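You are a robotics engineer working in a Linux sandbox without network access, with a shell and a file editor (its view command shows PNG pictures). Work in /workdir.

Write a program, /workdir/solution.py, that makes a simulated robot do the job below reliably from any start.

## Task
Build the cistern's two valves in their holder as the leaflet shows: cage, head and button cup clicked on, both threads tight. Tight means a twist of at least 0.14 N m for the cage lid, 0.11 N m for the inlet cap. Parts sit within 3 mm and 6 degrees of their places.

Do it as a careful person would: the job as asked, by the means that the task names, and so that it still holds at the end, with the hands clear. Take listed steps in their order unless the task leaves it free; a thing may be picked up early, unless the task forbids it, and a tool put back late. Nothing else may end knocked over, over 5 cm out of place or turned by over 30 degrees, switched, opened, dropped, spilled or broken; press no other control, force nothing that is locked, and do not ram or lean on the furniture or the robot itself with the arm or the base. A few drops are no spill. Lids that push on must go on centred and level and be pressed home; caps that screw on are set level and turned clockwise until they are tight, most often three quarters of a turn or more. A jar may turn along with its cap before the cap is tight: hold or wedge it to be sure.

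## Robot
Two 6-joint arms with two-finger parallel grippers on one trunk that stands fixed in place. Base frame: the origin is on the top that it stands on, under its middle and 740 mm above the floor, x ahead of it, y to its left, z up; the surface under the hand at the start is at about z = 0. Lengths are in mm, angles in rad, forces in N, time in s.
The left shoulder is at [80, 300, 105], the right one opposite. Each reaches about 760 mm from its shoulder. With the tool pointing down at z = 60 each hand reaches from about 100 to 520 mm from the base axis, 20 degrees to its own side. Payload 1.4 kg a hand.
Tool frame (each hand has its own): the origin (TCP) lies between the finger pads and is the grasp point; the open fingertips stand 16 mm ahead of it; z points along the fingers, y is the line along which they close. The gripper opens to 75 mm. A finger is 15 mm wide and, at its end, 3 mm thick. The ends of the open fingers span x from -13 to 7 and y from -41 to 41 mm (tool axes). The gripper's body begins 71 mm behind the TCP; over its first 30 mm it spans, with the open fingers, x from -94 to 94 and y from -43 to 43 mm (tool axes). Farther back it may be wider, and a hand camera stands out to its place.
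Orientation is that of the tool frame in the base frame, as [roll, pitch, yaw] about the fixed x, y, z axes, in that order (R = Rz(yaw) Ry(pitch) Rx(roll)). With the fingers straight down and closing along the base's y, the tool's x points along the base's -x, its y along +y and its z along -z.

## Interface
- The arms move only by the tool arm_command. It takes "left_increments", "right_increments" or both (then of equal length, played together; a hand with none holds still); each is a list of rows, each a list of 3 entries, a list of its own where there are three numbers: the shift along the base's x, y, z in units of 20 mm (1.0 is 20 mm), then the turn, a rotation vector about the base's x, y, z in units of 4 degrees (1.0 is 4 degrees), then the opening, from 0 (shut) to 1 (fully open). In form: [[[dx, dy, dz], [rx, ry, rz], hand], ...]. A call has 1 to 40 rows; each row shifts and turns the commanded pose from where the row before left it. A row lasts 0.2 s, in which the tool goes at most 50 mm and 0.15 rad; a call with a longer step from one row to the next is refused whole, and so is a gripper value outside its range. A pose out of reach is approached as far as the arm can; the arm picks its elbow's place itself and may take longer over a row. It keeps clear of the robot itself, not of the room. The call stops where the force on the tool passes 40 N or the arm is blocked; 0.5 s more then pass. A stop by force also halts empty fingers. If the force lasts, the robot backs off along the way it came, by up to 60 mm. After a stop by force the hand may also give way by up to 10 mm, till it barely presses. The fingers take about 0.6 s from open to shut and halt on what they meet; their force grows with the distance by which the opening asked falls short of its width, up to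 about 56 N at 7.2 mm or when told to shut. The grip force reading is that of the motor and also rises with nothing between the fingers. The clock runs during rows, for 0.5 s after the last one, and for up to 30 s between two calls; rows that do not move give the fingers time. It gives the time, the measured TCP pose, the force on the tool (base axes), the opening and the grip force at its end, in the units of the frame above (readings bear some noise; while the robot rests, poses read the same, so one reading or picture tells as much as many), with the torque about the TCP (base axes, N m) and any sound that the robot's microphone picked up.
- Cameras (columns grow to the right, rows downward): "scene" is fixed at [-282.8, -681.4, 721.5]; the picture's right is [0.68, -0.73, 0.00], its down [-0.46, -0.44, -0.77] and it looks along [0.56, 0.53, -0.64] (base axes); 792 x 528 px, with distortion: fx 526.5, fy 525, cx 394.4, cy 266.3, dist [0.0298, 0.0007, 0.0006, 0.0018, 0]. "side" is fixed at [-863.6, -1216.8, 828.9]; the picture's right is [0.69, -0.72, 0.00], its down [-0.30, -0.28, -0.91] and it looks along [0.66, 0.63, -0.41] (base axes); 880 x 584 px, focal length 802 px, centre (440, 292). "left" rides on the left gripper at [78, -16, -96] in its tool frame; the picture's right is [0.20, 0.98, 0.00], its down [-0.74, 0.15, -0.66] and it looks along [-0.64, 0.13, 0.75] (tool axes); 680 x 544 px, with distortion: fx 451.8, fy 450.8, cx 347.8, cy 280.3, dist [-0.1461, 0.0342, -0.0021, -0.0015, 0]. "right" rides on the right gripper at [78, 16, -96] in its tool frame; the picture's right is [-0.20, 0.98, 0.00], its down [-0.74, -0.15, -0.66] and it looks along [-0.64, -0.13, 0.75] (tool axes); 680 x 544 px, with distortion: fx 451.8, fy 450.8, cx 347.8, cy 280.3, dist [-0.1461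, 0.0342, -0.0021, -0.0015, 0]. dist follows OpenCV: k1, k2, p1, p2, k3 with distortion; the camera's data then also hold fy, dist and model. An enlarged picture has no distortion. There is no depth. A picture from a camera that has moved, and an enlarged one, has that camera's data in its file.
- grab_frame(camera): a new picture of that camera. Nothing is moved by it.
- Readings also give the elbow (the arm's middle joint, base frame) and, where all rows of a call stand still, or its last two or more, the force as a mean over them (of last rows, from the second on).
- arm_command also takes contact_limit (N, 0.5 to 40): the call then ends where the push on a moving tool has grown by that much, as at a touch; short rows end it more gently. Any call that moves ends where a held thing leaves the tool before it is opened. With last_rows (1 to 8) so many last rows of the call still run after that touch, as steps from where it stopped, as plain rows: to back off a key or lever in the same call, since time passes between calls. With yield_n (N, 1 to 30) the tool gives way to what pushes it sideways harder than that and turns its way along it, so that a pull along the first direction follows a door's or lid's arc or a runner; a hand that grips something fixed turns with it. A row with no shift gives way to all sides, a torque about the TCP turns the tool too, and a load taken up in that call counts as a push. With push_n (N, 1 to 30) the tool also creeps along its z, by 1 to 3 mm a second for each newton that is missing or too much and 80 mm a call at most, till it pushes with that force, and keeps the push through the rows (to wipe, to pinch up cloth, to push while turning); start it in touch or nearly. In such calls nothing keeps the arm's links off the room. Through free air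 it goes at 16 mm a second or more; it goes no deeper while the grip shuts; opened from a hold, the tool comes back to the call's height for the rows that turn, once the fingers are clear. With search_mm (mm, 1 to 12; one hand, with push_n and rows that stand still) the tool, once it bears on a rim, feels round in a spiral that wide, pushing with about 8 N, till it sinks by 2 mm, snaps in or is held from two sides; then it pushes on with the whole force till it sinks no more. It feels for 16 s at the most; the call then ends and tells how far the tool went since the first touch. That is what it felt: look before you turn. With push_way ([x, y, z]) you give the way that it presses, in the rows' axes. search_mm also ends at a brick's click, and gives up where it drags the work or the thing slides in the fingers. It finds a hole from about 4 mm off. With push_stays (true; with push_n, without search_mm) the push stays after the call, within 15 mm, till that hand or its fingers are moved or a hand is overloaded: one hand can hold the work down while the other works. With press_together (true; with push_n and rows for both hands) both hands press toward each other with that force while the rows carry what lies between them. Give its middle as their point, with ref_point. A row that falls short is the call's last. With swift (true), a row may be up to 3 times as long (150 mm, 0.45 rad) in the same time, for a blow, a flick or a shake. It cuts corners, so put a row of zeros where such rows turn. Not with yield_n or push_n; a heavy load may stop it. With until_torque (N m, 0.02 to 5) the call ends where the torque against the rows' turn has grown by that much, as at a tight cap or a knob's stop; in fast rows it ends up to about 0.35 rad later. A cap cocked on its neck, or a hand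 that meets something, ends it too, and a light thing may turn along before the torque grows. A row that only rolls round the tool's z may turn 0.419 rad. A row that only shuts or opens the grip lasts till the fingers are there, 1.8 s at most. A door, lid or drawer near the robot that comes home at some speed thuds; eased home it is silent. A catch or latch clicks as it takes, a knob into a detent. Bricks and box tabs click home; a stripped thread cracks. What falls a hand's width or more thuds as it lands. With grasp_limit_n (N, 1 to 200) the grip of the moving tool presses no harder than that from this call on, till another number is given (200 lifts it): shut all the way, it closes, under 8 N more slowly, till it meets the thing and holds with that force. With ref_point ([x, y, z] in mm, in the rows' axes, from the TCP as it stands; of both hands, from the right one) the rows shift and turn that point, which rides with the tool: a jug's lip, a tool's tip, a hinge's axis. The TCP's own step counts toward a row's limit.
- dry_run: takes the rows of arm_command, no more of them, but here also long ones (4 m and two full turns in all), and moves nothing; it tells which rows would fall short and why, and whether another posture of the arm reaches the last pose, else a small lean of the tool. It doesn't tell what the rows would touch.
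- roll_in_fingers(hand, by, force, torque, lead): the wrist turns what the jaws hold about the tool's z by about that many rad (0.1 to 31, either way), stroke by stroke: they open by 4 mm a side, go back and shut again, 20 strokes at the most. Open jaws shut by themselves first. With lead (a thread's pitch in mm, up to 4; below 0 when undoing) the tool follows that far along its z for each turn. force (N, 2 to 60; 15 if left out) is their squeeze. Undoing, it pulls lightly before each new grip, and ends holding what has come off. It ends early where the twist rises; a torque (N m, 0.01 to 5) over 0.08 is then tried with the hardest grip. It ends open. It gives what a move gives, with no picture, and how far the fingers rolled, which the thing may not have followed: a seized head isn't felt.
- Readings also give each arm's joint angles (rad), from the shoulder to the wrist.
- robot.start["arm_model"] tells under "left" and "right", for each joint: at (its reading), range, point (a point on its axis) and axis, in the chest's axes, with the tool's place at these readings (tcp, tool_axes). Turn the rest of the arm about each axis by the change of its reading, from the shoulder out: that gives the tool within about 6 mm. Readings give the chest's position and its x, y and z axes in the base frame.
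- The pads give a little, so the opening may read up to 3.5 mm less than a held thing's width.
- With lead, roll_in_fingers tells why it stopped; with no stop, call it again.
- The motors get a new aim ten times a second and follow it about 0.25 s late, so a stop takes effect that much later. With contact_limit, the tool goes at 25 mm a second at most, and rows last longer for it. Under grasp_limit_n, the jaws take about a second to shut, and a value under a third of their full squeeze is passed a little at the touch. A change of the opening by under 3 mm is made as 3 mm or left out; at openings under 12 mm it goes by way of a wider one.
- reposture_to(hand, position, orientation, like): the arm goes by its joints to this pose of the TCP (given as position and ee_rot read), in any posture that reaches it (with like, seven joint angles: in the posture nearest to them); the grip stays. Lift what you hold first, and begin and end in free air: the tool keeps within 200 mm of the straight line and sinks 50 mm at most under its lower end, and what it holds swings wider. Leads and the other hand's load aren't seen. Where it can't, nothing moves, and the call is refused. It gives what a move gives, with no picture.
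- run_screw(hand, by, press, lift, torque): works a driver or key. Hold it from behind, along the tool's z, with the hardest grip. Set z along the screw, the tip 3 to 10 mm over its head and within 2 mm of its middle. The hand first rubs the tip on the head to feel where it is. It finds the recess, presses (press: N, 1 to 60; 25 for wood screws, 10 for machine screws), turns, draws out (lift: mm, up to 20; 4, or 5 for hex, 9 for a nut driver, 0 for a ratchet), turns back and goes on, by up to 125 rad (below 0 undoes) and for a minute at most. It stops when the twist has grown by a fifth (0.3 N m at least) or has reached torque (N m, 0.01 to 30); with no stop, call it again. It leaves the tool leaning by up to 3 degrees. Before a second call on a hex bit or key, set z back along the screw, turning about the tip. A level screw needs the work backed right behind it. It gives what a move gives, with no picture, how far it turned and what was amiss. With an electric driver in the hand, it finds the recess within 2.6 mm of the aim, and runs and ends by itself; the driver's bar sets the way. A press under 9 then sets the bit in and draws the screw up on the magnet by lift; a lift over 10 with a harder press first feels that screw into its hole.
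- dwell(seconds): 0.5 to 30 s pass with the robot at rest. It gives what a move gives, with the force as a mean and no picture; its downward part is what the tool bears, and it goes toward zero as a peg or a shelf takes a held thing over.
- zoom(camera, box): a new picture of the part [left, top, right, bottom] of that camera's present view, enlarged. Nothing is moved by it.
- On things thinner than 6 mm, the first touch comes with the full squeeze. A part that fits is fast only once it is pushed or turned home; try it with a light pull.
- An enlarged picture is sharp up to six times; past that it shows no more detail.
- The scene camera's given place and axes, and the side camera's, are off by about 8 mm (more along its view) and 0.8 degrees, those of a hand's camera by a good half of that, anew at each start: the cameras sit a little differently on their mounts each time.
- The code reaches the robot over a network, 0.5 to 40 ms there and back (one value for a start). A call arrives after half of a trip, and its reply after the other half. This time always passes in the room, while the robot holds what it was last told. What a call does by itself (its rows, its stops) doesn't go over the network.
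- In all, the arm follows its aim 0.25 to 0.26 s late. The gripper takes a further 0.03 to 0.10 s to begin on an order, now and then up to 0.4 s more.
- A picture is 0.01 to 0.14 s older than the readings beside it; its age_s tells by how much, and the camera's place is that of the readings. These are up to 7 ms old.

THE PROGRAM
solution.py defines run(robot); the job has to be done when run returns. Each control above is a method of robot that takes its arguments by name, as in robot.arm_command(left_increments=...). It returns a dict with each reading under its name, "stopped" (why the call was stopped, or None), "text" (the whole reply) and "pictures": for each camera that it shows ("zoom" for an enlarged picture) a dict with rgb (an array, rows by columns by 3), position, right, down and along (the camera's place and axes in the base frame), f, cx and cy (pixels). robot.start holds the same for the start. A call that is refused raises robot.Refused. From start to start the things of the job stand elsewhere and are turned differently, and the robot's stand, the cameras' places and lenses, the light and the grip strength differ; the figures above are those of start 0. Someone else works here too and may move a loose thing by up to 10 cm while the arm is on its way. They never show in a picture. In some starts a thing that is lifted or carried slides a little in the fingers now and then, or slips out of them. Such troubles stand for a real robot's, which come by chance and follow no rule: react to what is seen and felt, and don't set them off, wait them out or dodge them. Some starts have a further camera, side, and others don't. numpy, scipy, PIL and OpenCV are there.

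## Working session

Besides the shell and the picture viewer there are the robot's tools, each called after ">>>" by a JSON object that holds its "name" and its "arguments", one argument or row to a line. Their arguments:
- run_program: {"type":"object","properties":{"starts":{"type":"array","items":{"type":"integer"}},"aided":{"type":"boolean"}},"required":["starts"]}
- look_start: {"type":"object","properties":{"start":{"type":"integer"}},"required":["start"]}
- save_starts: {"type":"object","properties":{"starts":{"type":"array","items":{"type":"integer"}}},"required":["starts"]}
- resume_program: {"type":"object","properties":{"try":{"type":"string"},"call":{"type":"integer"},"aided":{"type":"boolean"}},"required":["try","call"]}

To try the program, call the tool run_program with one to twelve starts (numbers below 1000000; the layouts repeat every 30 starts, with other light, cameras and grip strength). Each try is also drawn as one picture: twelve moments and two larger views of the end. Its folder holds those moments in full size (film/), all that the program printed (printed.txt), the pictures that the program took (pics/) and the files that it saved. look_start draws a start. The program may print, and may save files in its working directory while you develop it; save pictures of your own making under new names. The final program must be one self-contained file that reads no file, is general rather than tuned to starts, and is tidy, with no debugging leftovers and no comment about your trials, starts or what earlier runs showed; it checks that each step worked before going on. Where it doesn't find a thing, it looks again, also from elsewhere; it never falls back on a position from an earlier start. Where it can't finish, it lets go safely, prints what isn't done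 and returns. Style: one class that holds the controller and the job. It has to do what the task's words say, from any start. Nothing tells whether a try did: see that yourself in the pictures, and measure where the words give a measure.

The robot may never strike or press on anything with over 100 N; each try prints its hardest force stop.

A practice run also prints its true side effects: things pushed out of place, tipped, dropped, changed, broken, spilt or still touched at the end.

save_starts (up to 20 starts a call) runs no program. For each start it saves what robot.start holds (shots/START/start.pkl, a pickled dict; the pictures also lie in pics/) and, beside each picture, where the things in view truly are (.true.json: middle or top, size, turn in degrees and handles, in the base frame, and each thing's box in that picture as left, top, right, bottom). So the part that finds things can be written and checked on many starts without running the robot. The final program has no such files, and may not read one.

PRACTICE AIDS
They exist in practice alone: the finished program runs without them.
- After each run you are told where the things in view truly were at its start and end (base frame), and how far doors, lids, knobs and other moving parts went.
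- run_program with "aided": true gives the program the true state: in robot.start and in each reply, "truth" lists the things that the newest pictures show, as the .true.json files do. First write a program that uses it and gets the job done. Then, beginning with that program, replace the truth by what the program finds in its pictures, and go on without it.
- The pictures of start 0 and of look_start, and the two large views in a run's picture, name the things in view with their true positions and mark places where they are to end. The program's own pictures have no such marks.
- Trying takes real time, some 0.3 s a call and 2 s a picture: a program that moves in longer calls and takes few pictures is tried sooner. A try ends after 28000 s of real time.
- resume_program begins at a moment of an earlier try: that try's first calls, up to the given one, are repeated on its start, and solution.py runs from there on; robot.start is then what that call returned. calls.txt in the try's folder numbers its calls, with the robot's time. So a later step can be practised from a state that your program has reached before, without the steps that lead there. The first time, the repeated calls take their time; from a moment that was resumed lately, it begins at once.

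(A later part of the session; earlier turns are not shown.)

```bash
cd /workdir; cat src/7_act.py
```

```text
    # ------------------------------------------------------------ handling

    def pick(self, name, plan):
        hand, thing = plan.hand, self.known[name]
        planned, step, on = thing.pose, STEPS[name], self.is_on(name, thing.pose)
        place = self.place_of(name) @ shift(0, 0, step.rise) if plan.rest is None else plan.rest
        outward = np.arctan2(*(place[:2, 3] - ARM_BASE[hand][:2])[::-1])
        later = shift(place[:3, 3] + (0, 0, 30)) @ leaning(outward, .7)
        self.make_way(hand, [later, plan.standoff, planned @ plan.hold], place[:3, 3])
        self.travel(hand, true_joints(hand, plan.standoff, self.errors[hand]), plan.opening)
        for within in (2.5, 1.):
            view = self.observe(hand)
            fit = view.fits.get(name)
            if within > 2 and fit and name == 'valve cage' and name in self.known and abs(planned[2, 2]) < .5:
                self.tell_ends(view, fit)
            if self.known.get(name) is not thing or norm(change(planned, thing.pose)[3:]) > 12:
                raise Setback('it is no longer where it was')
            if within > 2 and fit and quality(fit) < DOUBTED:
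                self.forget(name, mistrust=True)
                raise Setback('it does not look as expected')
            self.glide(hand, *unspun(thing.pose, planned) @ ([plan.bend, plan.hold] if within > 2 else [plan.hold]))
            if self.settle(hand, unspun(thing.pose, planned) @ plan.hold, within) > within + 2.5:
                self.shunned[hand].append(self.posture(hand))
                raise Setback('the hand does not get there')
        self.set_opening(hand, 0, grasp_limit_n=FIRM if on and step.joint == 'tight' else step.force)
        self.trace('gripped', self.width(hand), plan.width, self.reading[hand + '_grip_force'])
        if not self.grips(hand, name, plan.width):
            self.let_go(hand, plan.opening)
            self.forget(name)
            raise Setback('the fingers missed it')
        grip = inverse(self.tool(hand)) @ self.known[name].pose
        middle = apply(grip, (0, 0, apply(inverse(grip), pad_point(name))[2]))
        centred = middle * (1, 0, 1) + inverse(plan.hold)[:3, 3] * (0, 1, 0)
        level = twist([*np.cross(grip[:3, 2], unit(grip[:3, 2] * (1, 0, 1))), 0, 0, 0])
        self.take_hold(name, hand, plan.width, shift(centred) @ level @ shift(-middle) @ grip)
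        if not on:
            self.lift(LIFT)

    def take_hold(self, name, hand, width, grip):
        """Notes that the part now goes with the hand; the grip is its pose in the tool's frame."""
        self.held = SimpleNamespace(name=name, hand=hand, width=width, grip=grip, taken=grip, drag=0,
                                    origin=self.known.pop(name).pose)
        self.astray.discard(name)

    def grips(self, hand, name, width):
        return max(width - (8 if name in SOFT else 4), 1.2) < self.width(hand) < width + 3

    def lift(self, height):
        """Raises the held part by that height, or right off its place if it is on it, and measures it."""
        hand, step = self.held.hand, STEPS[self.held.name]
        x, y, z = (inverse(self.place_of(self.held.name)) @ self.held_pose())[:3, 3]
        if np.hypot(x, y) < 15:
            height = step.rise + ABOVE - z
        if height > 0:
            self.glide(hand, shift(0, 0, height) @ self.tool(hand), slack=15)
        self.measure_held()

    def let_go(self, hand, opening):
        """Opens the fingers and draws the hand back."""
        self.set_opening(hand, opening)
        self.held = None
        self.glide(hand, *self.way_out(hand, self.tool(hand), opening, self.room(hand))[1], slack=np.inf)

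    def height_on(self, place):
        """How high the held part is above a place."""
        return (inverse(place) @ self.held_pose())[2, 3]

    def carry_to(self, pose, within=None, pace=.4):
        """Moves the held part in a straight line, and settles it there if a tolerance is given."""
        hand, tool = self.held.hand, pose @ inverse(self.held.grip)
        self.glide(hand, tool, pace=pace)
        if within:
            self.settle(hand, tool, within, self.held.grip[:3, 3])

    def bear_on(self, place, force, moves=np.eye(4)[None], pace=.3):
        """Presses the held part down on its place, as high as it now stands, while it makes those moves."""
        poses = place @ shift(0, 0, self.height_on(place)) @ moves
        return self.press(self.held.hand, poses @ inverse(self.held.grip), force, self.held.grip[:3, 3], pace)

    def put_down(self, rest):
        name, hand = self.held.name, self.held.hand
        place, drop = self.plan_release(rest)
        tools = shift(0, 0, [drop, 10 + ABOVE]) @ place @ inverse(self.held.grip)
        self.make_way(hand, tools, place[:3, 3])
        self.travel(hand, true_joints(hand, tools[-1], self.errors[hand]))
        self.measure_held()
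        self.carry_to(shift(0, 0, 6 + drop) @ place, 1.5)
        self.carry_to(shift(0, 0, drop - 2) @ place, pace=.15)
        sigma = LYING if place[2, 2] < .99 else ON_PEG if name in PEGS else STANDING
        self.known[name] = self.add_thing(name, place, sigma)
        self.let_go(hand, min(self.held.width + RELEASE + 6, FULL_OPENING))
        fit = self.observe(hand).fits.get(name)
        if place[2, 2] < .99 and name in self.known and fit and quality(fit) < TRACKED:      # it has toppled or rolled
            self.astray.add(name)
            self.forget(name)
            self.observe(hand)

    def loosen_stack(self, name):
        """The parts under this one have some play and may have moved; they are measured afresh."""
        for below in self.built:
            thing = self.known[below]
            if norm(thing.pose[:2, 3] - self.place_of(name)[:2, 3]) < 60:
                self.known[below] = self.add_thing(below, thing.pose, SETTLED)

    def bring_over(self, rim, rise):
        """Brings the held part high over its place, in view of the other hand. Gives its spin on the place, and the
        height at which it is to be let go."""
        name, hand = self.held.name, self.held.hand
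        for again in range(3):
            (place, drop), grip = self.plan_release(None), self.held.grip
            spin = inverse(self.place_of(name)) @ place
            tools = shift(0, 0, [rim + 3, drop, rise + ABOVE]) @ place @ inverse(grip)
            self.make_way(hand, tools, apply(place, (0, 0, rim + 3)), shape(name).radius, name in PEGS)
            self.travel(hand, true_joints(hand, tools[-1], self.errors[hand]))
            self.loosen_stack(name)
            part = self.measure_held(apply(place, (0, 0, rise + ABOVE - 5)))
            if norm(change(grip, self.held.grip)[:3]) < .12 and (part.hits > 1 or again):
                break
        return spin, drop

    def line_up(self, spin, height):
        """Brings the held part over its place until the pictures show it there; gives the place."""
        name = self.held.name
        for _ in range(3):
            self.carry_to(self.place_of(name) @ spin @ shift(0, 0, height), .9)
            part = self.measure_held(apply(self.place_of(name), (0, 0, height + 5))).pose
            off = change(np.eye(4), inverse(self.place_of(name) @ spin) @ part)
            if norm(off[3:5]) < 1.1 and norm(off[:3]) < .025:
                break
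        return self.place_of(name) @ spin

    def lower(self, place, rim, goal, near, force=0):
        """Lowers the held part past the rim of its place to the goal, or until it stops near that, with as much force
        as it needs. Where it catches on the rim, it is raised a little and tried slightly aside."""
        held, joint = self.held, STEPS[self.held.name].joint
        aside, tries, stalled, way, moved = place, 0, force > 0, self.rng.uniform(0, 7), 15
        wiggle = np.array([0, .06, 0, -.06, 0] if joint == 'peg' else [0])
        while (height := self.height_on(place)) > goal + .7:
            at_rim = height > rim - 6
            stride = 0 if stalled else min(5 if abs(height - rim) < 6 else min(15, 3 + 1.3 * moved), height - goal + 2)
            if stalled:
                self.bear_on(aside, force, turn('z', wiggle * (1 + tries / 3) if at_rim else [0]))
            elif force:
                self.bear_on(aside, force, shift(0, 0, [-stride / 2, -stride]))
            else:
                self.carry_to(aside @ shift(0, 0, height - stride), pace=.15)
            x, y, z = (inverse(place) @ self.held_pose())[:3, 3]
            self.trace('  lower', force, np.array([x, y, z]), self.width(held.hand))
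            moved = height - z
            stalled, short = moved < 1.5, stride - moved
            if np.hypot(x, y) > 6 + force / 4 + max(short, 0) / 2:
                return False
            if not stalled:
                force = 0 if at_rim else min(max(force + short / 2, 0), 28) * (force > 0)
                held.drag = force
            elif z < goal + near and (force or not at_rim):
                break
            elif force < (8 if at_rim else 28 if joint in ('tight', 'slid') else 12):
                force += 4
            elif tries == 4 or not at_rim:
                return False
            else:
                aside = place @ shift(apply(turn('z', way + 2.4 * tries), (.5 + .3 * tries, 0, 0)))
                self.bear_on(place, 0)
                self.carry_to(aside @ shift(0, 0, rim + 3), 1)
                tries, force, stalled = tries + 1, 0, False
        return True

    def press_home(self, place):
        """Presses the held part ever harder: till it clicks if it is to, else well beyond the force it slides with."""
        name, drag = self.held.name, self.held.drag
        for force in np.arange(drag + 4.5, 36 if STEPS[name].joint == 'click' else min(drag + 10, 33), 4):
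            if name in self.fastened or not self.bear_on(place, force):
                break
            self.trace('  press', force, self.height_on(place), np.array(self.reading[self.held.hand + '_ft_force']))
        self.bear_on(place, 2)

    def perch_seal(self):
        """Sets the held seal on the tip of its rod, where it sticks."""
        rise = STEPS[self.held.name].rise
        spin, drop = self.bring_over(rise, rise)
        self.carry_to(self.line_up(spin, rise + 4) @ shift(0, 0, drop), pace=.15)
        self.release(self.locate)

    def is_perched(self, name):
        """Is this the seal, and is it on its rod but not so far down that the rod is through it?"""
        step, pose = STEPS[name], self.known[name].pose
        return step.joint == 'tight' and self.is_on(name, pose) and (pose - self.place_of(name))[2, 3] > step.rise - 14

    def start_seal(self, name):
        """Pushes the perched seal down until the rod is through it. A grip would squash it, so the flat fronts of the
        open fingers bear on its flange, which also sets it level."""
        rise, opening, seal = STEPS[name].rise, 27, self.known[name].pose
        holds = turn('z', SPINS) @ shift(0, 0, 8.8) @ leaning(0, np.pi / 2) @ shift(0, 0, -3)
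        tools = self.place_of(name) @ shift(0, 0, [rise, rise + 30, rise - 30])[:, None] @ holds
        room = pack(self.scenery(name))
        costs = np.array([self.strain(hand, tools, opening, room, force=18).max(0) for hand in HANDS])
        costs += 10 * abs(tools[0, :, :3, 1] @ seal[:3, 2]) + self.rng.uniform(0, .01 + self.boldness, costs.shape)
        if not np.isfinite(costs.min()):
            raise Setback('no hand can push it')
        side, spin = np.unravel_index(costs.argmin(), costs.shape)
        hand, hold = HANDS[side], holds[spin]
        self.trace('start seal', hand, costs.min(), (inverse(self.place_of(name)) @ seal)[:3, 2:].T)
        self.make_way(hand, tools[:, spin], seal[:3, 3])
        self.travel(hand, true_joints(hand, tools[1, spin], self.errors[hand]), opening)
        self.loosen_stack(name)
        for above in (10, 2):
            self.observe(hand)
            if name not in self.known:
                raise Setback('it is no longer where it was')
            place = self.place_of(name)
            over = shift(0, 0, apply(inverse(place) @ self.known[name].pose, circle(21, 0)[:, :3])[:, 2].max() + above)
            self.glide(hand, place @ over @ hold)
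            self.settle(hand, place @ over @ hold, 1.2)
        self.take_hold(name, hand, opening - RELEASE, inverse(hold))
        self.lower(place, np.inf, rise - 20, 0, 4)
        self.bear_on(place, 0)
        self.release(self.locate)

    def set_on(self):
        """Brings the held part to its place and lowers it there. Gives the place and the height to let go at."""
        name, step = self.held.name, STEPS[self.held.name]
        rim = PEG_LENGTH if step.joint == 'peg' else step.rise
        near = {'click': 7, 'thread': 14}.get(step.joint, 2 if name in GASKETS else 3.5)
        if self.is_on(name, self.held_pose()):
            place = unspun(self.place_of(name), self.held_pose())
            hold = inverse(self.place_of(name)) @ place @ inverse(self.held.grip)
            _, (drop,) = self.placing(self.held.hand, name, None, hold[None], self.held.width)
            self.lower(place, rim, drop, near, 4 * (step.joint == 'tight'))
            return place, drop
        for _ in range(2):
            spin, drop = self.bring_over(rim, step.rise)
            place = self.line_up(spin, step.rise + 4)
            if rim < step.rise:
                place = self.line_up(spin, rim + 4)
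            if self.lower(place, rim, drop, near):
                return place, drop
            self.bear_on(place, 0)
            self.carry_to(place @ shift(0, 0, step.rise + ABOVE))
            self.watching[other_hand(self.held.hand)], self.boldness = None, self.boldness + 1
        raise Setback('it does not go on')

    def insert(self):
        joint = STEPS[self.held.name].joint
        if joint == 'tight' and not self.is_on(self.held.name, self.held_pose()):
            return self.perch_seal()
        place, drop = self.set_on()
        if joint == 'thread':
            self.screw_on()
        else:
            if joint in ('peg', 'click', 'tight') or joint == 'slid' and self.held.drag and not drop:
                self.press_home(place)
            if not drop or self.held.drag:
                self.bear_on(place, 0)
        self.trace('down', self.height_on(place), drop)
        self.release(self.check)

    def release(self, check):
        """Lets go of the held part on its place and checks it there in that way."""
        name, hand = self.held.name, self.held.hand
        self.loosen_stack(name)
        place = unspun(self.place_of(name), self.held_pose())
        self.last_seen[name] = SimpleNamespace(name=name, pose=place @ shift(0, 0, max(self.height_on(place), 0)))
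        self.let_go(hand, min(self.held.width + RELEASE, FULL_OPENING))
        if not check(name):
            raise Setback('it does not show on its place')

    def twist_on(self):
        """The torque with which the held part resists a clockwise turn, along with the joints' friction."""
        hand = self.held.hand
        lever = (self.tool(hand) - self.held_pose())[:3, 3] / 1000
        return (self.reading[hand + '_moment'] + np.cross(lever, self.reading[hand + '_ft_force']))[2]

    def regrip(self, tools):
        """Lets go of the cap, swings the fingers round it through those poses and takes it again."""
        held, hand = self.held, self.held.hand
        place = unspun(self.place_of(held.name), self.held_pose())
        self.bear_on(place, 0)
        raised = shift(0, 0, max(self.height_on(place), 0))
        self.set_opening(hand, held.width + RELEASE)
        self.press(hand, raised @ tools, 0, (0, 0, 0), 1)
        self.settle(hand, raised @ tools[-1], 1.6)
        self.set_opening(hand, 0, grasp_limit_n=STEPS[held.name].force)
        held.grip = held.taken = inverse(self.tool(hand)) @ unspun(place @ raised, self.held_pose())
        if not self.grips(hand, held.name, held.width):
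            raise Setback('the fingers missed it')

    def turn_cap(self, way, most):
        """Turns the held cap in strokes by at most that angle, clockwise if the way is -1. Tells whether it got tight:
        whether the twist has risen over that of the free run by much more than is asked, or by well more for long."""
        name, hand = self.held.name, self.held.hand
        place, spins = unspun(self.place_of(name), self.held_pose()), turn('z', way * np.arange(-20, 21) * .1)
        tools = place @ spins @ inverse(self.held.grip)
        room = pack(self.scenery() + solids_of(name, place))
        free = np.isfinite(self.strain(hand, shift(0, 0, 2) @ tools, self.held.width + RELEASE, room))
        last = 20 + min(np.cumprod(free[21:]).sum(), 16)
        first = max(20 - np.cumprod(free[19::-1]).sum(), last - 22)
        if last - first < 4:
            raise Setback('there is no room to turn it')
        self.make_way(hand, tools[[20, *range(first, last, 4), last]], place[:3, 3])
        now, twists, rise, tight = 20, self.twists.setdefault(name, []), np.zeros(1), False
        while most > 0 and not tight:
            if last - now < 2:
                self.regrip(tools[first:now][::-1])
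                now = first
            stride, force = (2, 1) if rise[-1] > .05 else (4, 3 * (way < 0))
            stride = min(stride, last - now)
            self.bear_on(place, force, spins[now + 1:now + stride + 1], 1)
            now, most = now + stride, most - stride * .1
            if way < 0:
                twists.append(self.twist_on())
                rise = np.array(twists) - (np.median(twists[:25]) if len(twists) > 8 else FREE_TWIST)
                tight = any(rise[-n:].sum() > n * times * TIGHT[name] for n, times in ((2, 1.7), (4, 1.3), (14, 1.05)))
        if abs(now - 20) > 1:
            self.regrip(tools[np.linspace(now, 20, abs(now - 20) + 1, dtype=int)[1:]])
        return tight

    def screw_on(self):
        """Screws the held cap tight. If it jams on the way it is cocked, and is screwed off again."""
        name = self.held.name
        self.checkpoint('thread ' + name)
        tight = self.turn_cap(-1, 25)
        self.trace('twists', name, len(self.twists[name]), np.median(self.twists[name][:25]), np.round(self.twists[name][-15:], 2).tolist())
        self.bear_on(unspun(self.place_of(name), self.held_pose()), 0)
        self.loosen_stack(name)
        self.measure_held(apply(self.place_of(name), shape(name).middle))
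        if self.height_on(self.place_of(name)) > 3.2:
            self.turn_cap(1, 7)
            del self.twists[name]
            self.lift(0)
            raise Setback('the thread does not take')
        if tight:
            self.fastened.add(name)

    def fit_askew(self, views, name, place):
        """For each view, the best fit of a part that may sit high, aside or tilted on its place."""
        step, model = STEPS[name], shape(name)
        x, y, z = np.mgrid[-12:12.1:3, -12:12.1:3, 0:step.rise + 9:3].reshape(3, -1)
        tilts = twist(np.vstack([circle(tilt, 0) * (1, 1, 0, 0, 0, 0) for tilt in (.1, .35, .65)]))
        middles = place @ shift(model.middle) @ shift(x, y, z)
        poses = (middles[:, None] @ tilts @ shift(-model.middle)).reshape(-1, 4, 4)
        score = sum(rank_poses(view, name, poses, matching(view, name)) for view in views)
        starts = poses[np.argsort(-score)[:24:4]]
        return [max(filter(None, (self.fit_afresh(view, name, start, 4, True) for start in starts)),
                    key=quality, default=None) for view in views]

    def locate(self, name):
        """Tells whether the part shows on its place or rod, and notes it there."""
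        step, model = STEPS[name], shape(name)
        place = unspun(self.place_of(name), self.last_seen[name].pose)
        spot = apply(place, model.middle + (0, 0, (self.last_seen[name].pose - place)[2, 3] / 2))
        views = [self.watch(hand, spot if self.watching[hand] else None) for hand in HANDS]
        heights = np.arange(3.5, step.rise + 3, 3.5)
        fits = [best_fit(lambda start: fit_shape(view, name, start, shift(apply(start, model.middle)), BUILT_IN,
                                                 self.obstacles()), view, place, (2.5,), heights) for view in views]
        self.trace('check', *[fit and quality(fit) for fit in fits])
        needed, sigma = TRACKED, BUILT_IN
        if not any(fit and quality(fit) >= needed for fit in fits):
            needed, sigma, fits = FOUND, LOOSE, self.fit_askew(views, name, place)
            self.trace('askew', *[fit and quality(fit) for fit in fits])
        best = max(filter(None, fits), key=lambda fit: quality(fit) * (.5 + fit.share), default=None)
        for view, fit in zip(views, fits):
            view.fits[name] = fit
        if not best or quality(best) < needed:
            return False
        self.known[name] = thing = self.add_thing(name, best.pose, sigma)
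        del self.last_seen[name]
        for view, fit in zip(views, fits):
            if fit and quality(fit) >= TRACKED and norm(change(fit.pose, best.pose)[3:]) < 4:
                self.add_sighting(view, thing, fit)
        self.adjust(views[0])
        self.play[views[1].shot.hand] = views[1].shot.play
        self.trace('  off', change(np.eye(4), unspun(inverse(self.place_of(name)) @ thing.pose, np.eye(4))))
        return True

    def check(self, name):
        """Locates the part on its place. It counts as built in only if it is right down and fast."""
        if not self.locate(name):
            return False
        off = change(np.eye(4), unspun(inverse(self.place_of(name)) @ self.known[name].pose, np.eye(4)))
        if off[5] + shape(name).radius * norm(off[:2]) > (2.6 if name in GASKETS else 3) or norm(off[3:5]) > 2.8:
            raise Setback('it is not right down')
        if STEPS[name].joint in ('click', 'thread') and name not in self.fastened:
            raise Setback('it is not fast')
        self.built.append(name)
        return True

    def expect_on_place(self, name):
        self.last_seen[name] = SimpleNamespace(name=name, pose=self.place_of(name))

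    def find(self, name):
        """Looks for a part all over the table. If it was let go on its place, that is first checked from two new
        sides; if it is not there, it has fallen and may lie any way up."""
        seen = self.last_seen.get(name)
        if seen and STEPS[name].on in self.known and norm((seen.pose - self.place_of(name))[:2, 3]) < 20:
            spot = apply(seen.pose, shape(name).middle)
            self.boldness, self.watching = self.boldness + 1, dict.fromkeys(HANDS)
            for hand in HANDS:
                self.make_way(other_hand(hand), [self.tool(other_hand(hand))], spot)
            if name in self.known or self.check(name):
                return
            self.astray.add(name)
            self.suspect(spot, 150, 4)
        self.survey([name, 'holder'], 14)
        if name not in self.known:
            if name in self.astray and STEPS[name].on in self.known:
                self.expect_on_place(name)
            self.astray.add(name)
            self.decoys.clear()
            for other in PARTS:             # it may have been taken for another part
                if other in self.known and other not in self.built and self.known[other].quality < SURE + .05:
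                    self.forget(other)
            raise Setback('it is nowhere to be seen')

    # ------------------------------------------------------------ the job

    def leave_start(self):
        for hand in HANDS:
            self.observe(hand)
            x, y, z = self.read_pose(hand)[:3, 3]
            q = joints(hand, shift([x - 10, x - 40], y, [z + 35, z + 125]) @ leaning(0, [.2, .6]))
            self.send(hand, np.clip(q, JOINT_MIN + .06, JOINT_MAX - .06))

    def still_holds(self):
        """Checks that the held part is still between the fingers; if not, it is to be looked for under them."""
        held = self.held
        self.call('dwell', seconds=1)
        if not self.grips(held.hand, held.name, held.width):
            self.astray.add(held.name)
            self.suspect(self.held_pose()[:3, 3], 150, 4)
            self.suspect(held.origin[:3, 3], 100, 2)
            if norm((self.held_pose() - self.place_of(held.name))[:2, 3]) < 30:
                self.expect_on_place(held.name)
            self.held = None
        return self.held is not None

    def back_off(self):
        """Draws empty hands away from what they are close to."""
        for hand in HANDS:
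            room, opening = self.room(hand), self.width(hand)
            if not self.load(hand) and self.gap(hand, self.posture(hand)[None], [opening], room)[0] < 12:
                cost, way = self.way_out(hand, self.tool(hand), opening, room)
                self.glide(hand, *(way if np.isfinite(cost) else [shift(0, 0, 12) @ self.tool(hand)]), slack=np.inf)

    def set_aside(self):
        """Puts the held part down wherever its hold allows."""
        origin = self.held.origin
        for rest in self.free_rests(self.held.name, origin) + [origin]:
            try:
                self.plan_release(rest)
            except Setback:
                continue
            return self.put_down(rest)
        raise Setback('there is no place to put it down')

    def build_in(self, name):
        setbacks = self.boldness = 0
        for _ in range(2 * SETBACKS + 8):
            if name in self.built or setbacks > SETBACKS:
                break
            try:
                if setbacks:
                    self.back_off()
                if self.held and self.is_on(name, self.held_pose()):
                    self.release(self.check)
                elif self.held and self.still_holds():
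                    self.lift(15)
                    if setbacks % 2:
                        self.insert()
                    else:
                        self.set_aside()
                elif name not in self.known or 'holder' not in self.known:
                    self.find(name)
                elif self.is_perched(name):
                    self.start_seal(name)
                else:
                    plan = self.plan(name)
                    self.trace('plan', name, plan)
                    self.pick(name, plan)
                    if plan.rest is None:
                        self.insert()
                    else:
                        self.put_down(plan.rest)
            except Setback as setback:
                self.trace('SETBACK', name, setback)
                print(f'{name}: {setback}')
                setbacks, self.boldness = setbacks + 1, self.boldness + .3
        if name not in self.built:
            raise Setback(f'the {name} could not be built in')

    def withdraw(self):
        """Takes both hands up and back from the work."""
        self.back_off()
        for hand in HANDS:
            pool = self.viewpoints[hand]
            home = np.add(ARM_BASE[hand], (200, 0, 350))
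            cost = norm(pool.cameras[:, :3, 3] - home) + travel_distance(pool.q, self.posture(hand)) / 5
            self.take_post(hand, pool.q, cost)

    def empty_hand(self):
        """Lets go of a part that could not be built in, where it cannot fall."""
        held = self.held
        if held and not self.is_on(held.name, self.held_pose()):
            with suppress(Setback):
                return self.set_aside()
            down = shift(0, 0, [-20, -40, -60]) @ self.tool(held.hand)
            self.send(held.hand, self.posture_for(held.hand, down), contact_limit=6)

    def look_round(self):
        """Finds the holder and the parts. What does not show now is searched for again when its turn comes."""
        with suppress(Setback):
            self.leave_start()
        with suppress(Setback):
            self.survey(self.missing(), 36)

    def build(self):
        try:
            for name in STEPS:
                self.build_in(name)
        except Setback as setback:
            print(f'Stopped: {setback}. Not done:', ', '.join(name for name in STEPS if name not in self.built))
            self.trace('NOT DONE', setback)
            with suppress(Setback):
                self.empty_hand()
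        with suppress(Setback):
            if self.held:
                self.let_go(self.held.hand, min(self.held.width + RELEASE, FULL_OPENING))
        with suppress(Setback):
            self.withdraw()


def run(robot):
    builder = ValveBuilder(robot)
    builder.look_round()
    builder.build()
```

```bash
cd /workdir; cat src/4_core.py src/6_plan.py
```

```text
class Setback(Exception):
    """Something went otherwise than planned; the step can be tried again."""


class Stop(Setback):
    """A move ended early."""


class ValveBuilder:
    """The controller and the job."""

    def __init__(self, robot):
        self.robot, self.reading = robot, dict(robot.start)
        self.rng = np.random.default_rng(0)
        self.aim = {hand: self.posture(hand) for hand in HANDS}         # the joint angles last asked for
        self.lead = {hand: np.zeros(6) for hand in HANDS}               # by how much they must pass those wanted
        self.opening = {hand: FULL_OPENING for hand in HANDS}
        self.errors = {hand: np.zeros(len(ARM_ERRORS)) for hand in HANDS}
        self.play = {hand: np.zeros(6) for hand in HANDS}
        self.tables = {hand: [np.array(TABLE_HUE)] for hand in HANDS}   # the table's hue in each picture
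        self.watching = {hand: None for hand in HANDS}                  # the shot of a hand that watches the holder
        self.shunned = {hand: [] for hand in HANDS}                     # postures near which a move has ended early
        self.held, self.boldness = None, 0                              # chance is mixed into choices after setbacks
        self.shots, self.things, self.sightings, self.glimpses = [], [], [], []
        self.certainty = None                                           # the information in all sightings, as a matrix
        self.known, self.last_seen, self.leaflet = {}, {}, None
        self.built, self.fastened = [], set()                           # parts on their places; those clicked or tight
        self.twists = {}                                                # what was felt while each cap was turned
        self.unseen, self.hints, self.decoys = np.ones(len(CELLS)), [], []          # where to search, and where not
        self.astray = set()                                             # parts that may lie any way up
        self.stated_mount, self.mount, self.viewpoints = {}, {}, {}
        for hand in HANDS:
            view = make_view(robot.start['pictures'][hand], self.tables[hand][0])
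            self.tables[hand] = [view.table]
            self.stated_mount[hand] = inverse(view.pose) @ self.read_pose(hand)
            self.mount[hand] = fit_fingers(view, self.stated_mount[hand], self.width(hand))
            self.viewpoints[hand] = self.viewpoints_among(hand, self.rng.uniform(JOINT_MIN, JOINT_MAX, (120000, 6)))

    # ------------------------------------------------------------ moving

    def call(self, control, **arguments):
        try:
            reply = getattr(self.robot, control)(**arguments)
        except self.robot.Refused as refusal:
            raise Setback(str(refusal)) from refusal
        self.reading.update(reply)
        if self.held and any(sound in reply['text'].partition('heard:')[2] for sound in ('snap', 'click')):
            self.fastened.add(self.held.name)
        return reply

    def read_pose(self, hand):
        return twist([*Rotation.from_euler('xyz', self.reading[hand + '_ee_rot']).as_rotvec(),
                      *self.reading[hand + '_position']])

    def posture(self, hand):
        return joints(hand, self.read_pose(hand))

    def width(self, hand):
        return self.reading[hand + '_width']

    def load(self, hand):
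        return self.held if self.held and self.held.hand == hand else None

    def tool(self, hand):
        """Where the tool truly is."""
        return changed(true_pose(hand, self.posture(hand), self.errors[hand]), self.play[hand])

    def held_pose(self):
        return self.tool(self.held.hand) @ self.held.grip

    def posture_for(self, hand, poses, slack=5):
        """The postures for tool poses, or the nearest ones if these are a little out of reach."""
        postures = true_joints(hand, changed(poses, -self.play[hand]), self.errors[hand])
        rows = postures.reshape(-1, 6)
        for i in np.flatnonzero(joint_margin(rows) < .012):
            rows[i], off = within_range(hand, rows[i])
            if off > slack:
                raise Setback('the place is out of reach')
        return rows.reshape(postures.shape)

    def send(self, hand, aims, pace=1., openings=None, hard=False, **options):
        """Takes the joints' aims through the given ones, in rows that are short enough. A hard press is built up in
        short calls, since a long one would count as blocked."""
        rows, batch, self.watching[hand] = [], 3 if hard else 40, None
        aims = np.clip(aims, JOINT_MIN + .005, JOINT_MAX - .005)
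        for aim, opening in zip(aims, [self.opening[hand]] * len(aims) if openings is None else openings):
            poses = forward(hand, np.linspace(self.aim[hand], aim, 11))
            steps = change(poses[:-1], poses[1:])
            count = int(10 * max(norm(steps[:, 3:]).max() / 36, norm(steps[:, :3]).max() / .13) / pace) + 1
            widths = opening + np.fix(np.linspace(self.opening[hand] - opening, 0, count + 1)[1:] / 10) * 10
            rows += increments(forward(hand, np.linspace(self.aim[hand], aim, count + 1)), widths)
            self.aim[hand], self.opening[hand] = aim, opening
        for i in range(0, len(rows), batch):
            reply = self.call('arm_command', **{hand + '_increments': rows[i:i + batch]}, **options)
            if reply['stopped'] or 'out of reach' in reply['text']:
                self.aim[hand], self.lead[hand] = self.posture(hand), np.zeros(6)
                self.shunned[hand] += [] if hard else [self.posture(hand)]
                with suppress(Setback):
                    self.call('reposture_to', hand=hand, position=reply[hand + '_position'],
                              orientation=reply[hand + '_ee_rot'], like=reply[hand + '_joint angles'])
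                raise Stop(reply['stopped'] or 'the arm cannot get there')

    def too_near_itself(self, hand, tools, opening):
        """Would the robot refuse those tool poses, with some room to spare, as too near its own body?"""
        base = min(ARM_BASE.values(), key=lambda base: norm(tools[-1][:3, 3] - base))
        inward = (base - tools[-1][:3, 3]) * (1, 1, 0)
        if norm(inward) > 260 and tools[-1][0, 3] > 220:
            return False
        q = true_joints(hand, shift(3 * unit(inward)) @ tools, self.errors[hand])
        poses = forward(hand, np.r_[np.linspace(self.aim[hand], q[0], 9), q[1:]])
        text = self.call('dry_run', **{hand + '_increments': increments(poses, opening)})['text']
        short = re.search(r"(\d+) \(row \d+: the arm would meet the robot's body", text)
        return bool(short) and int(short[1]) >= 8

    def glide(self, hand, *poses, pace=.4, slack=5):
        """Moves the tool through the poses in straight lines."""
        legs = []
        for start, end in zip([self.tool(hand), *poses], poses):
            way = change(start, end)
            count = int(max(norm(way[3:]) / 34, norm(way[:3]) / .12) / pace) + 1
            legs.append(changed(start, way * np.linspace(0, 1, count + 1)[1:, None]))
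        postures = self.posture_for(hand, np.concatenate(legs), slack)
        self.send(hand, postures + self.lead[hand] + FRICTION * np.tanh((postures - self.posture(hand)) / .004))

    def settle(self, hand, pose, within=1., point=(0, 0, 0)):
        """Corrects the aim until the tool, judged at that point of it, rests close enough to the pose. Gives how
        far off it remains."""
        goal = self.posture_for(hand, pose)
        for _ in range(5):
            off, short = change(self.tool(hand) @ shift(point), pose @ shift(point)), goal - self.posture(hand)
            if norm(off[3:] * (1, 1, .7)) < within and norm(off[:3]) < .015:
                break
            self.lead[hand] = np.clip(self.lead[hand] + .45 * short, -.035, .035)
            self.send(hand, [goal + self.lead[hand] + FRICTION * np.tanh(short / .004)])
        return norm(change(self.tool(hand) @ shift(point), pose @ shift(point))[3:])

    def press(self, hand, poses, force, point, pace=.3):
        """Takes the tool through the poses, its soft joints bent so that the point of it presses down. Tells whether
        the arm could give that force."""
        q = self.posture_for(hand, poses)
        aims, hard = q + self.lead[hand] + bend(hand, q, (0, 0, -force), point), stretch(hand, q[-1], force) > 95
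        if joint_margin(aims).min() < -.08:
            return False
        try:
            self.send(hand, aims, .45 if hard else pace, hard=hard)
        except Stop:
            if not hard:
                raise
            return False
        return True

    def set_opening(self, hand, opening, **options):
        self.opening[hand] = opening
        self.send(hand, [self.aim[hand]] * 2, **options)

    def spheres(self, hand, q, opening, load=None):
        """The middles of the spheres that cover an arm and its load, the table of them, and the arm's frames."""
        frames, own = true_links(hand, q, self.errors[hand]), hand_spheres(hand)
        if load:
            part = part_spheres(load.name)
            own = np.r_[own, np.c_[apply(load.grip, part[:, :3]), part[:, 3:]]]
        middles = [apply(frames[-1], own[:, :3] + np.multiply.outer(opening, own[:, 5:] * (0, 1, 0)))]
        middles += [apply(frame, arm[:, :3]) for frame, arm in zip(frames, ARM_SPHERES)]
        return np.concatenate(middles, -2), np.vstack([own, *ARM_SPHERES]), frames

    def gap(self, hand, q, opening, room, load=None, weighted=False):
        """The room that the arm has in each posture; if weighted, relative to what each of its parts needs."""
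        middles, table, (shoulder, _, _, wrist, _) = self.spheres(hand, q, opening, load)
        gaps = sphere_gaps(middles, table[:, 3], room)
        own = slice(len(table) - sum(map(len, ARM_SPHERES)))
        near = apply(inverse(shoulder), middles[:, own])
        near[..., 2] -= np.clip(near[..., 2], 0, UPPER_ARM)
        gaps[:, own] = np.minimum(gaps[:, own], norm(near) - table[own, 3] - 45)
        column = middles[:, own] - ARM_BASE[hand]
        column[..., 2] -= np.clip(column[..., 2], 0, 120)
        gaps[:, own] = np.minimum(gaps[:, own], norm(column) - table[own, 3] - 78)
        ahead = ((wrist[:, :2, 3] - ARM_BASE[hand][:2]) * np.c_[np.cos(q[:, 0]), np.sin(q[:, 0])]).sum(1)
        return np.minimum((gaps / table[:, 4] if weighted else gaps).min(1), ahead - 40)

    def arm_solids(self, hand, q):
        shoulder, elbow, pitch, _, tool = true_links(hand, q, self.errors[hand])
        return [solid(shoulder, 0, 0, 0, 345, 66), solid(elbow @ shift(-28, 0, 0), 28, 0, -70, 315, 68),
                solid(pitch @ shift(-25, 0, 0), 25, 0, 0, 135, 66), solid(tool, 80, 40, -180, -45, 30),
                solid(tool @ shift(-25, 0, 0), 30, 45, -45, 25, 15)]

    def scenery(self, skip=None):
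        """Everything that a hand must keep off, as solids, but for the other arm."""
        things = [*self.known.values(), *self.last_seen.values()]
        solids = STAND + [s for thing in things if thing.name != skip for s in solids_of(thing.name, thing.pose)]
        if 'holder' not in self.known:
            return solids + [solid(shift(670, 0, 0), 200, 1200, 0, 900)]
        holder = self.known['holder'].pose
        solids += [solid(holder @ shift(600, 0, 0), 200, 1500, 0, 900),         # the wall
                   solid(holder @ shift(0, 900, 0), 900, 200, 0, 320)]          # the next table
        if self.leaflet:
            front = holder @ self.leaflet.place @ turn('y', LEAFLET_LEAN)
            return solids + [solid(front @ shift(70, 0, 0), 74, LEAFLET_WIDTH / 2 + 10, -80, LEAFLET_HEIGHT + 10)]
        front = holder @ shift(100, 0, 0) @ turn('y', LEAFLET_LEAN)
        return solids + [solid(front @ shift(100, 0, 0), 100, 320, -80, 320)]

    def room(self, hand, extra=()):
        other = other_hand(hand)
        carried = solids_of(self.held.name, self.held_pose()) if self.load(other) else []
        return pack(self.scenery() + self.arm_solids(other, self.posture(other)) + carried + list(extra))

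    def travel(self, hand, goal, opening=None, extra=()):
        """Moves the arm to a posture on a path that keeps off everything known."""
        room, load = self.room(hand, extra), self.load(hand)
        start = np.r_[self.posture(hand), self.width(hand)]
        goal = np.r_[goal, start[6] if opening is None else opening]

        def gap(q):
            return self.gap(hand, q[:, :6], q[:, 6], room, load)

        if gap(goal[None])[0] < 0:
            raise Setback('the place to go to is taken')
        path = find_path(gap, start, goal, 20, self.rng) or find_path(gap, start, goal, 10, self.rng)
        if not path:
            raise Setback('there is no free path')
        path = np.repeat(path[1:], 2, 0)
        self.play[hand], self.lead[hand] = np.zeros(6), self.lead[hand] / 2
        self.send(hand, path[:, :6] + self.lead[hand], .8 if load else 1, None if opening is None else path[:, 6])

    # ------------------------------------------------------------ choosing holds

    def place_of(self, name):
        """Where the part belongs, by what it goes on."""
        step = STEPS[name]
        return self.known[step.on].pose @ shift(0, step.y, step.seat)

    def is_on(self, name, pose):
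        """Is a part at that pose already on its rod or neck, so that it can only go on from there? The soft seal may
        be cocked there, and sticks as soon as it meets the rod."""
        step, off = STEPS[name], inverse(self.place_of(name)) @ pose
        aside, upright, depth = (10, .6, -3) if step.joint == 'tight' else (5, .992, 4)
        return (step.joint not in ('laid', 'peg') and norm(off[:2, 3]) < aside and off[2, 2] > upright
                and off[2, 3] < step.rise - depth)

    def strain(self, hand, tools, opening, room, wanted=True, force=0):
        """How awkward each of the wanted tool poses is: infinite where it is out of reach or touches something."""
        q = true_joints(hand, tools, self.errors[hand])
        margin = joint_margin(q)
        if force:
            margin = np.minimum(margin, joint_margin(q + bend(hand, q, (0, 0, -force))) + .05)
        cost, ok = np.full(margin.shape, np.inf), (margin > .06) & wanted
        if ok.any():
            gap = self.gap(hand, q[ok], np.broadcast_to(opening, ok.shape)[ok], room, weighted=True)
            cost[ok] = np.where(gap > .6, 4 * np.exp(-abs(gap) / 1.2) + 4 * np.exp(-margin[ok] / .15), np.inf)
            if force:
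                cost[ok] += (np.maximum(stretch(hand, q[ok], force) - 110, 0) / 25) ** 2
            for shunned in self.shunned[hand]:
                cost[ok] += 5 * np.exp(-(travel_distance(q[ok], shunned) / 120) ** 2)
        return cost

    def taking(self, hand, name, pose):
        """The cost of each hold on the part at that pose, and the opening to come with."""
        kinds, room = grasps(name), pack(self.scenery(name) + solids_of(name, pose))
        tools = pose @ kinds.tools
        wide, narrow = (np.minimum(kinds.width + extra, FULL_OPENING) for extra in (24, 13))
        level = (abs(tools[..., 2, 1]) < .55) | (kinds.width < THIN)
        first = self.strain(hand, tools, wide, room, level)
        second = self.strain(hand, tools, narrow, room, level & (first > 1.2)) + .8
        return np.minimum(first, second) + 4 * tools[..., 2, 1] ** 2, np.where(first < second, wide, narrow)

    def placing(self, hand, name, rest, tools, width):
        """The cost of each hold for setting the part on its place or down at a rest, and how far above that the
        fingers must let go of it."""
        step, place = STEPS[name], self.place_of(name) if rest is None else rest
        rise, joint = (step.rise, step.joint) if rest is None else (10, 'laid')
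        room, tools = pack(self.scenery(name)), place @ tools
        opening = np.minimum(width + RELEASE, FULL_OPENING)
        level = (abs(tools[..., 2, 1]) < .55) | (width < THIN)
        above = self.strain(hand, shift(0, 0, rise + ABOVE) @ tools, opening, room, level)
        cost, drops = np.full(above.shape, np.inf), np.zeros(above.shape)
        heights = {'laid': (0, 2.5, rise / 4), 'slid': (0, 3, *range(10, int(rise) - 25, 10))}.get(joint, (0,))
        force = {'tight': 25, 'click': 25, 'peg': 12}.get(joint, 0)
        if joint == 'tight' and not self.is_on(name, self.held_pose() if self.held else self.known[name].pose):
            heights, force = (rise - PERCH,), 0
        for drop in heights:
            extra = .4 + drop / 40 if drop > heights[0] else 0
            this = extra + self.strain(hand, shift(0, 0, drop) @ tools, opening, room,
                                       np.isfinite(above) & (cost > extra + .5), force)
            drops[this < cost], cost = drop, np.minimum(cost, this)
        if joint == 'thread':
            cost += 2 - clockwise_room(np.isfinite(cost)) / 4
        return cost + above + 4 * tools[..., 2, 1] ** 2, drops

    def way_out(self, hand, tool, opening, room):
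        """The cost of the best short way from a tool pose to a clear one, and the poses at its bend and its end."""
        back, up = -tool[:3, 2], np.array([0, 0, 1])
        lengths = np.array([5, 11, 19, 29, 41, 55, 75, 100, 130])[:, None]
        ways = [*unit(np.array([back, back + up, up, back * (1, 1, .2)]))[:, None] * lengths,
                back * np.minimum(lengths, 29) + up * np.maximum(lengths - 29, 0)]
        tools = shift(np.array(ways)) @ tool
        cost = np.maximum.accumulate(self.strain(hand, tools, opening, room), 1)[:, 5:].ravel()
        ends = tools[:, 5:].reshape(-1, 4, 4)
        gap = self.gap(hand, true_joints(hand, ends, self.errors[hand]), np.full(len(ends), opening), room)
        cost += np.maximum(14 - gap, 0) / 2.5 + np.add.outer((0, .1, .3, .3, 1), (0, .7, 1.4, 2.1)).ravel()
        way, length = divmod(cost.argmin(), 4)
        return cost.min(), tools[way, [3, 5 + length]]

    def free_rests(self, name, pose):
        """Poses at clear spots of the table where a part taken at that pose can be put down to be taken anew: between
        the arms or, if it lies far out, nearer to the arm and pointing the same way."""
        spots = np.mgrid[130:640:20, -600:601:20, 0:1].reshape(3, -1).T.astype(float)
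        spots, room, balls = spots[self.on_table(spots)], pack(self.scenery(name)), part_spheres(name)[::3]
        base = min(ARM_BASE.values(), key=lambda base: norm(pose[:3, 3] - base))
        far = norm(pose[:3, 3] - base) > 620
        wanted = .3 * np.array(base[:2]) + .7 * pose[:2, 3] if far else (330, 0)
        states = [np.eye(4)] * (name != 'inlet riser') + [rests(name)['lying']] * int(pose[2, 2] < .7)
        if name in TOPPLE and pose[2, 2] < -.9:
            states.append(resting(name, TOPPLE[name]))
        found = []
        for state in states:
            tilted = state[2, 2] < 1
            poses = (shift(spots)[:, None] @ turn('z', SPINS[::3] if tilted else [0]) @ state).reshape(-1, 4, 4)
            middles = apply(poses, balls[:, :3])
            middles[..., 2] = np.maximum(middles[..., 2], 12)
            gap = sphere_gaps(middles, balls[:, 3], room, 70, table=False).min(1)
            cost = np.where(gap > 22, (70 - gap) / 15, np.inf) + norm(poses[:, :2, 3] - wanted) / 150
            cost += 4 * far * norm(poses[:, :3, 2] - pose[:3, 2]) + self.rng.uniform(0, self.boldness, len(cost))
            for _ in range(14 if tilted else 8):
                if np.isfinite(cost.min()):
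                    found.append(poses[cost.argmin()])
                    cost += 2 * np.exp(-(norm(poses[:, :3, 3] - found[-1][:3, 3]) / 110) ** 2)
                    cost += 2 * tilted * (norm(poses[:, :3, 2] - found[-1][:3, 2]) < .3)
        return found

    def plan(self, name):
        """The hand and hold to take a part with, and the rest to take it to if no hold serves both where it is and
        where it belongs."""
        kinds, pose = grasps(name), self.known[name].pose
        on = self.is_on(name, pose)
        if on:
            self.known[name].pose = self.known[name].prior = pose = unspun(pose, self.place_of(name))
        first, openings = map(np.array, zip(*(self.taking(hand, name, pose) for hand in HANDS)))
        first += kinds.cost[:, None] + self.rng.uniform(0, .01 + self.boldness, first.shape)
        last = np.array([self.placing(hand, name, None, kinds.tools, kinds.width)[0] for hand in HANDS])
        if name in PEGS:            # its spin is not known exactly, so the next ones should serve too
            last = np.clip(np.maximum(np.roll(last, 1, -1), np.roll(last, -1, -1)), last, last + 3)
        turns = np.min([np.roll(last, k, -1) for k in range(0, 1 if on else len(SPINS), 6 if name in PEGS else 1)], 0)
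        costs, stops = [first + turns], [None]
        if costs[0].min() > 5 and not on:
            stops += self.free_rests(name, pose)
            there = [np.array([self.taking(hand, name, rest)[0].min(1) for hand in HANDS]) for rest in stops[1:]]
            onward = [(cost + kinds.cost + last.min(2)).min() for cost in there]
            for cost, direct in zip(there, onward):
                further = min((cost + kinds.cost + other).min() + beyond for other, beyond in zip(there, onward))
                costs.append(first + cost[..., None] + min(direct, further + 4, 30) + 2.5)
        costs, best = np.array(costs), None
        room, lifted = pack(self.scenery()), pack(self.scenery(name))
        for index in np.argsort(costs, axis=None)[:120]:
            stop, side, kind, spin = index = np.unravel_index(index, costs.shape)
            if not np.isfinite(costs[index]) or best and costs[index] > best.cost - .3:
                break
            hand, hold, opening = HANDS[side], kinds.tools[kind, spin], openings[side, kind, spin]
            cost, (bend_at, standoff) = self.way_out(hand, pose @ hold, opening, room)
            cost += self.strain(hand, shift(0, 0, [10, 20, 30]) @ pose @ hold, kinds.width[kind, 0], lifted).max()
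            if costs[index] + cost / 2 < (best.cost if best else np.inf):
                if self.too_near_itself(hand, np.array([standoff, pose @ hold]), opening):
                    self.shunned[hand].append(true_joints(hand, pose @ hold, self.errors[hand]))
                    continue
                best = SimpleNamespace(cost=costs[index] + cost / 2, hand=hand, hold=hold, opening=opening,
                                       width=kinds.width[kind, 0], standoff=standoff, rest=stops[stop],
                                       bend=inverse(pose) @ bend_at)
        if not best:
            self.clear_up(name)
            raise Setback('no hand can take it')
        return best

    def clear_up(self, name):
        """No hold serves. Either a place near by is kept off for a thing that has not shown there again, or the part
        itself is not as it seemed."""
        spots = np.array([self.known[name].pose, self.place_of(name)])[:, :2, 3]
        vacant = [other for other, seen in self.last_seen.items() if norm(spots - seen.pose[:2, 3]).min() < 150]
        for other in vacant:
            del self.last_seen[other]
        if not vacant:
            self.forget(name, mistrust=True)

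    def plan_release(self, rest):
        """The held part's pose when it is let go, with its best spin, and the tool's way out from there."""
        held, name = self.held, self.held.name
        place = self.place_of(name) if rest is None else rest
        spins = SPINS[::6] if name in PEGS and rest is None else SPINS
        if rest is not None and rest[2, 2] < .7:
            spins = spins + np.arctan2(held.grip[1, 0], held.grip[1, 1])
        tools = turn('z', spins) @ inverse(held.grip)
        costs, drops = self.placing(held.hand, name, rest, tools, np.array(held.width))
        postures = true_joints(held.hand, place @ tools, self.errors[held.hand])
        costs += travel_distance(postures, self.posture(held.hand)) / 1500
        room, opening = pack(self.scenery() + solids_of(name, place)), min(held.width + RELEASE, FULL_OPENING)
        best = None
        for i in np.argsort(costs)[:min(6, np.isfinite(costs).sum())]:
            cost = min(self.way_out(held.hand, shift(0, 0, drops[i]) @ place @ tools[i], opening, room)[0], 20)
            if costs[i] + cost / 2 < (best[0] if best else np.inf):
                best = costs[i] + cost / 2, place @ turn('z', spins[i]), drops[i]
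        if not best:
            raise Setback('it cannot be set down with this hold')
        return best[1:]
```

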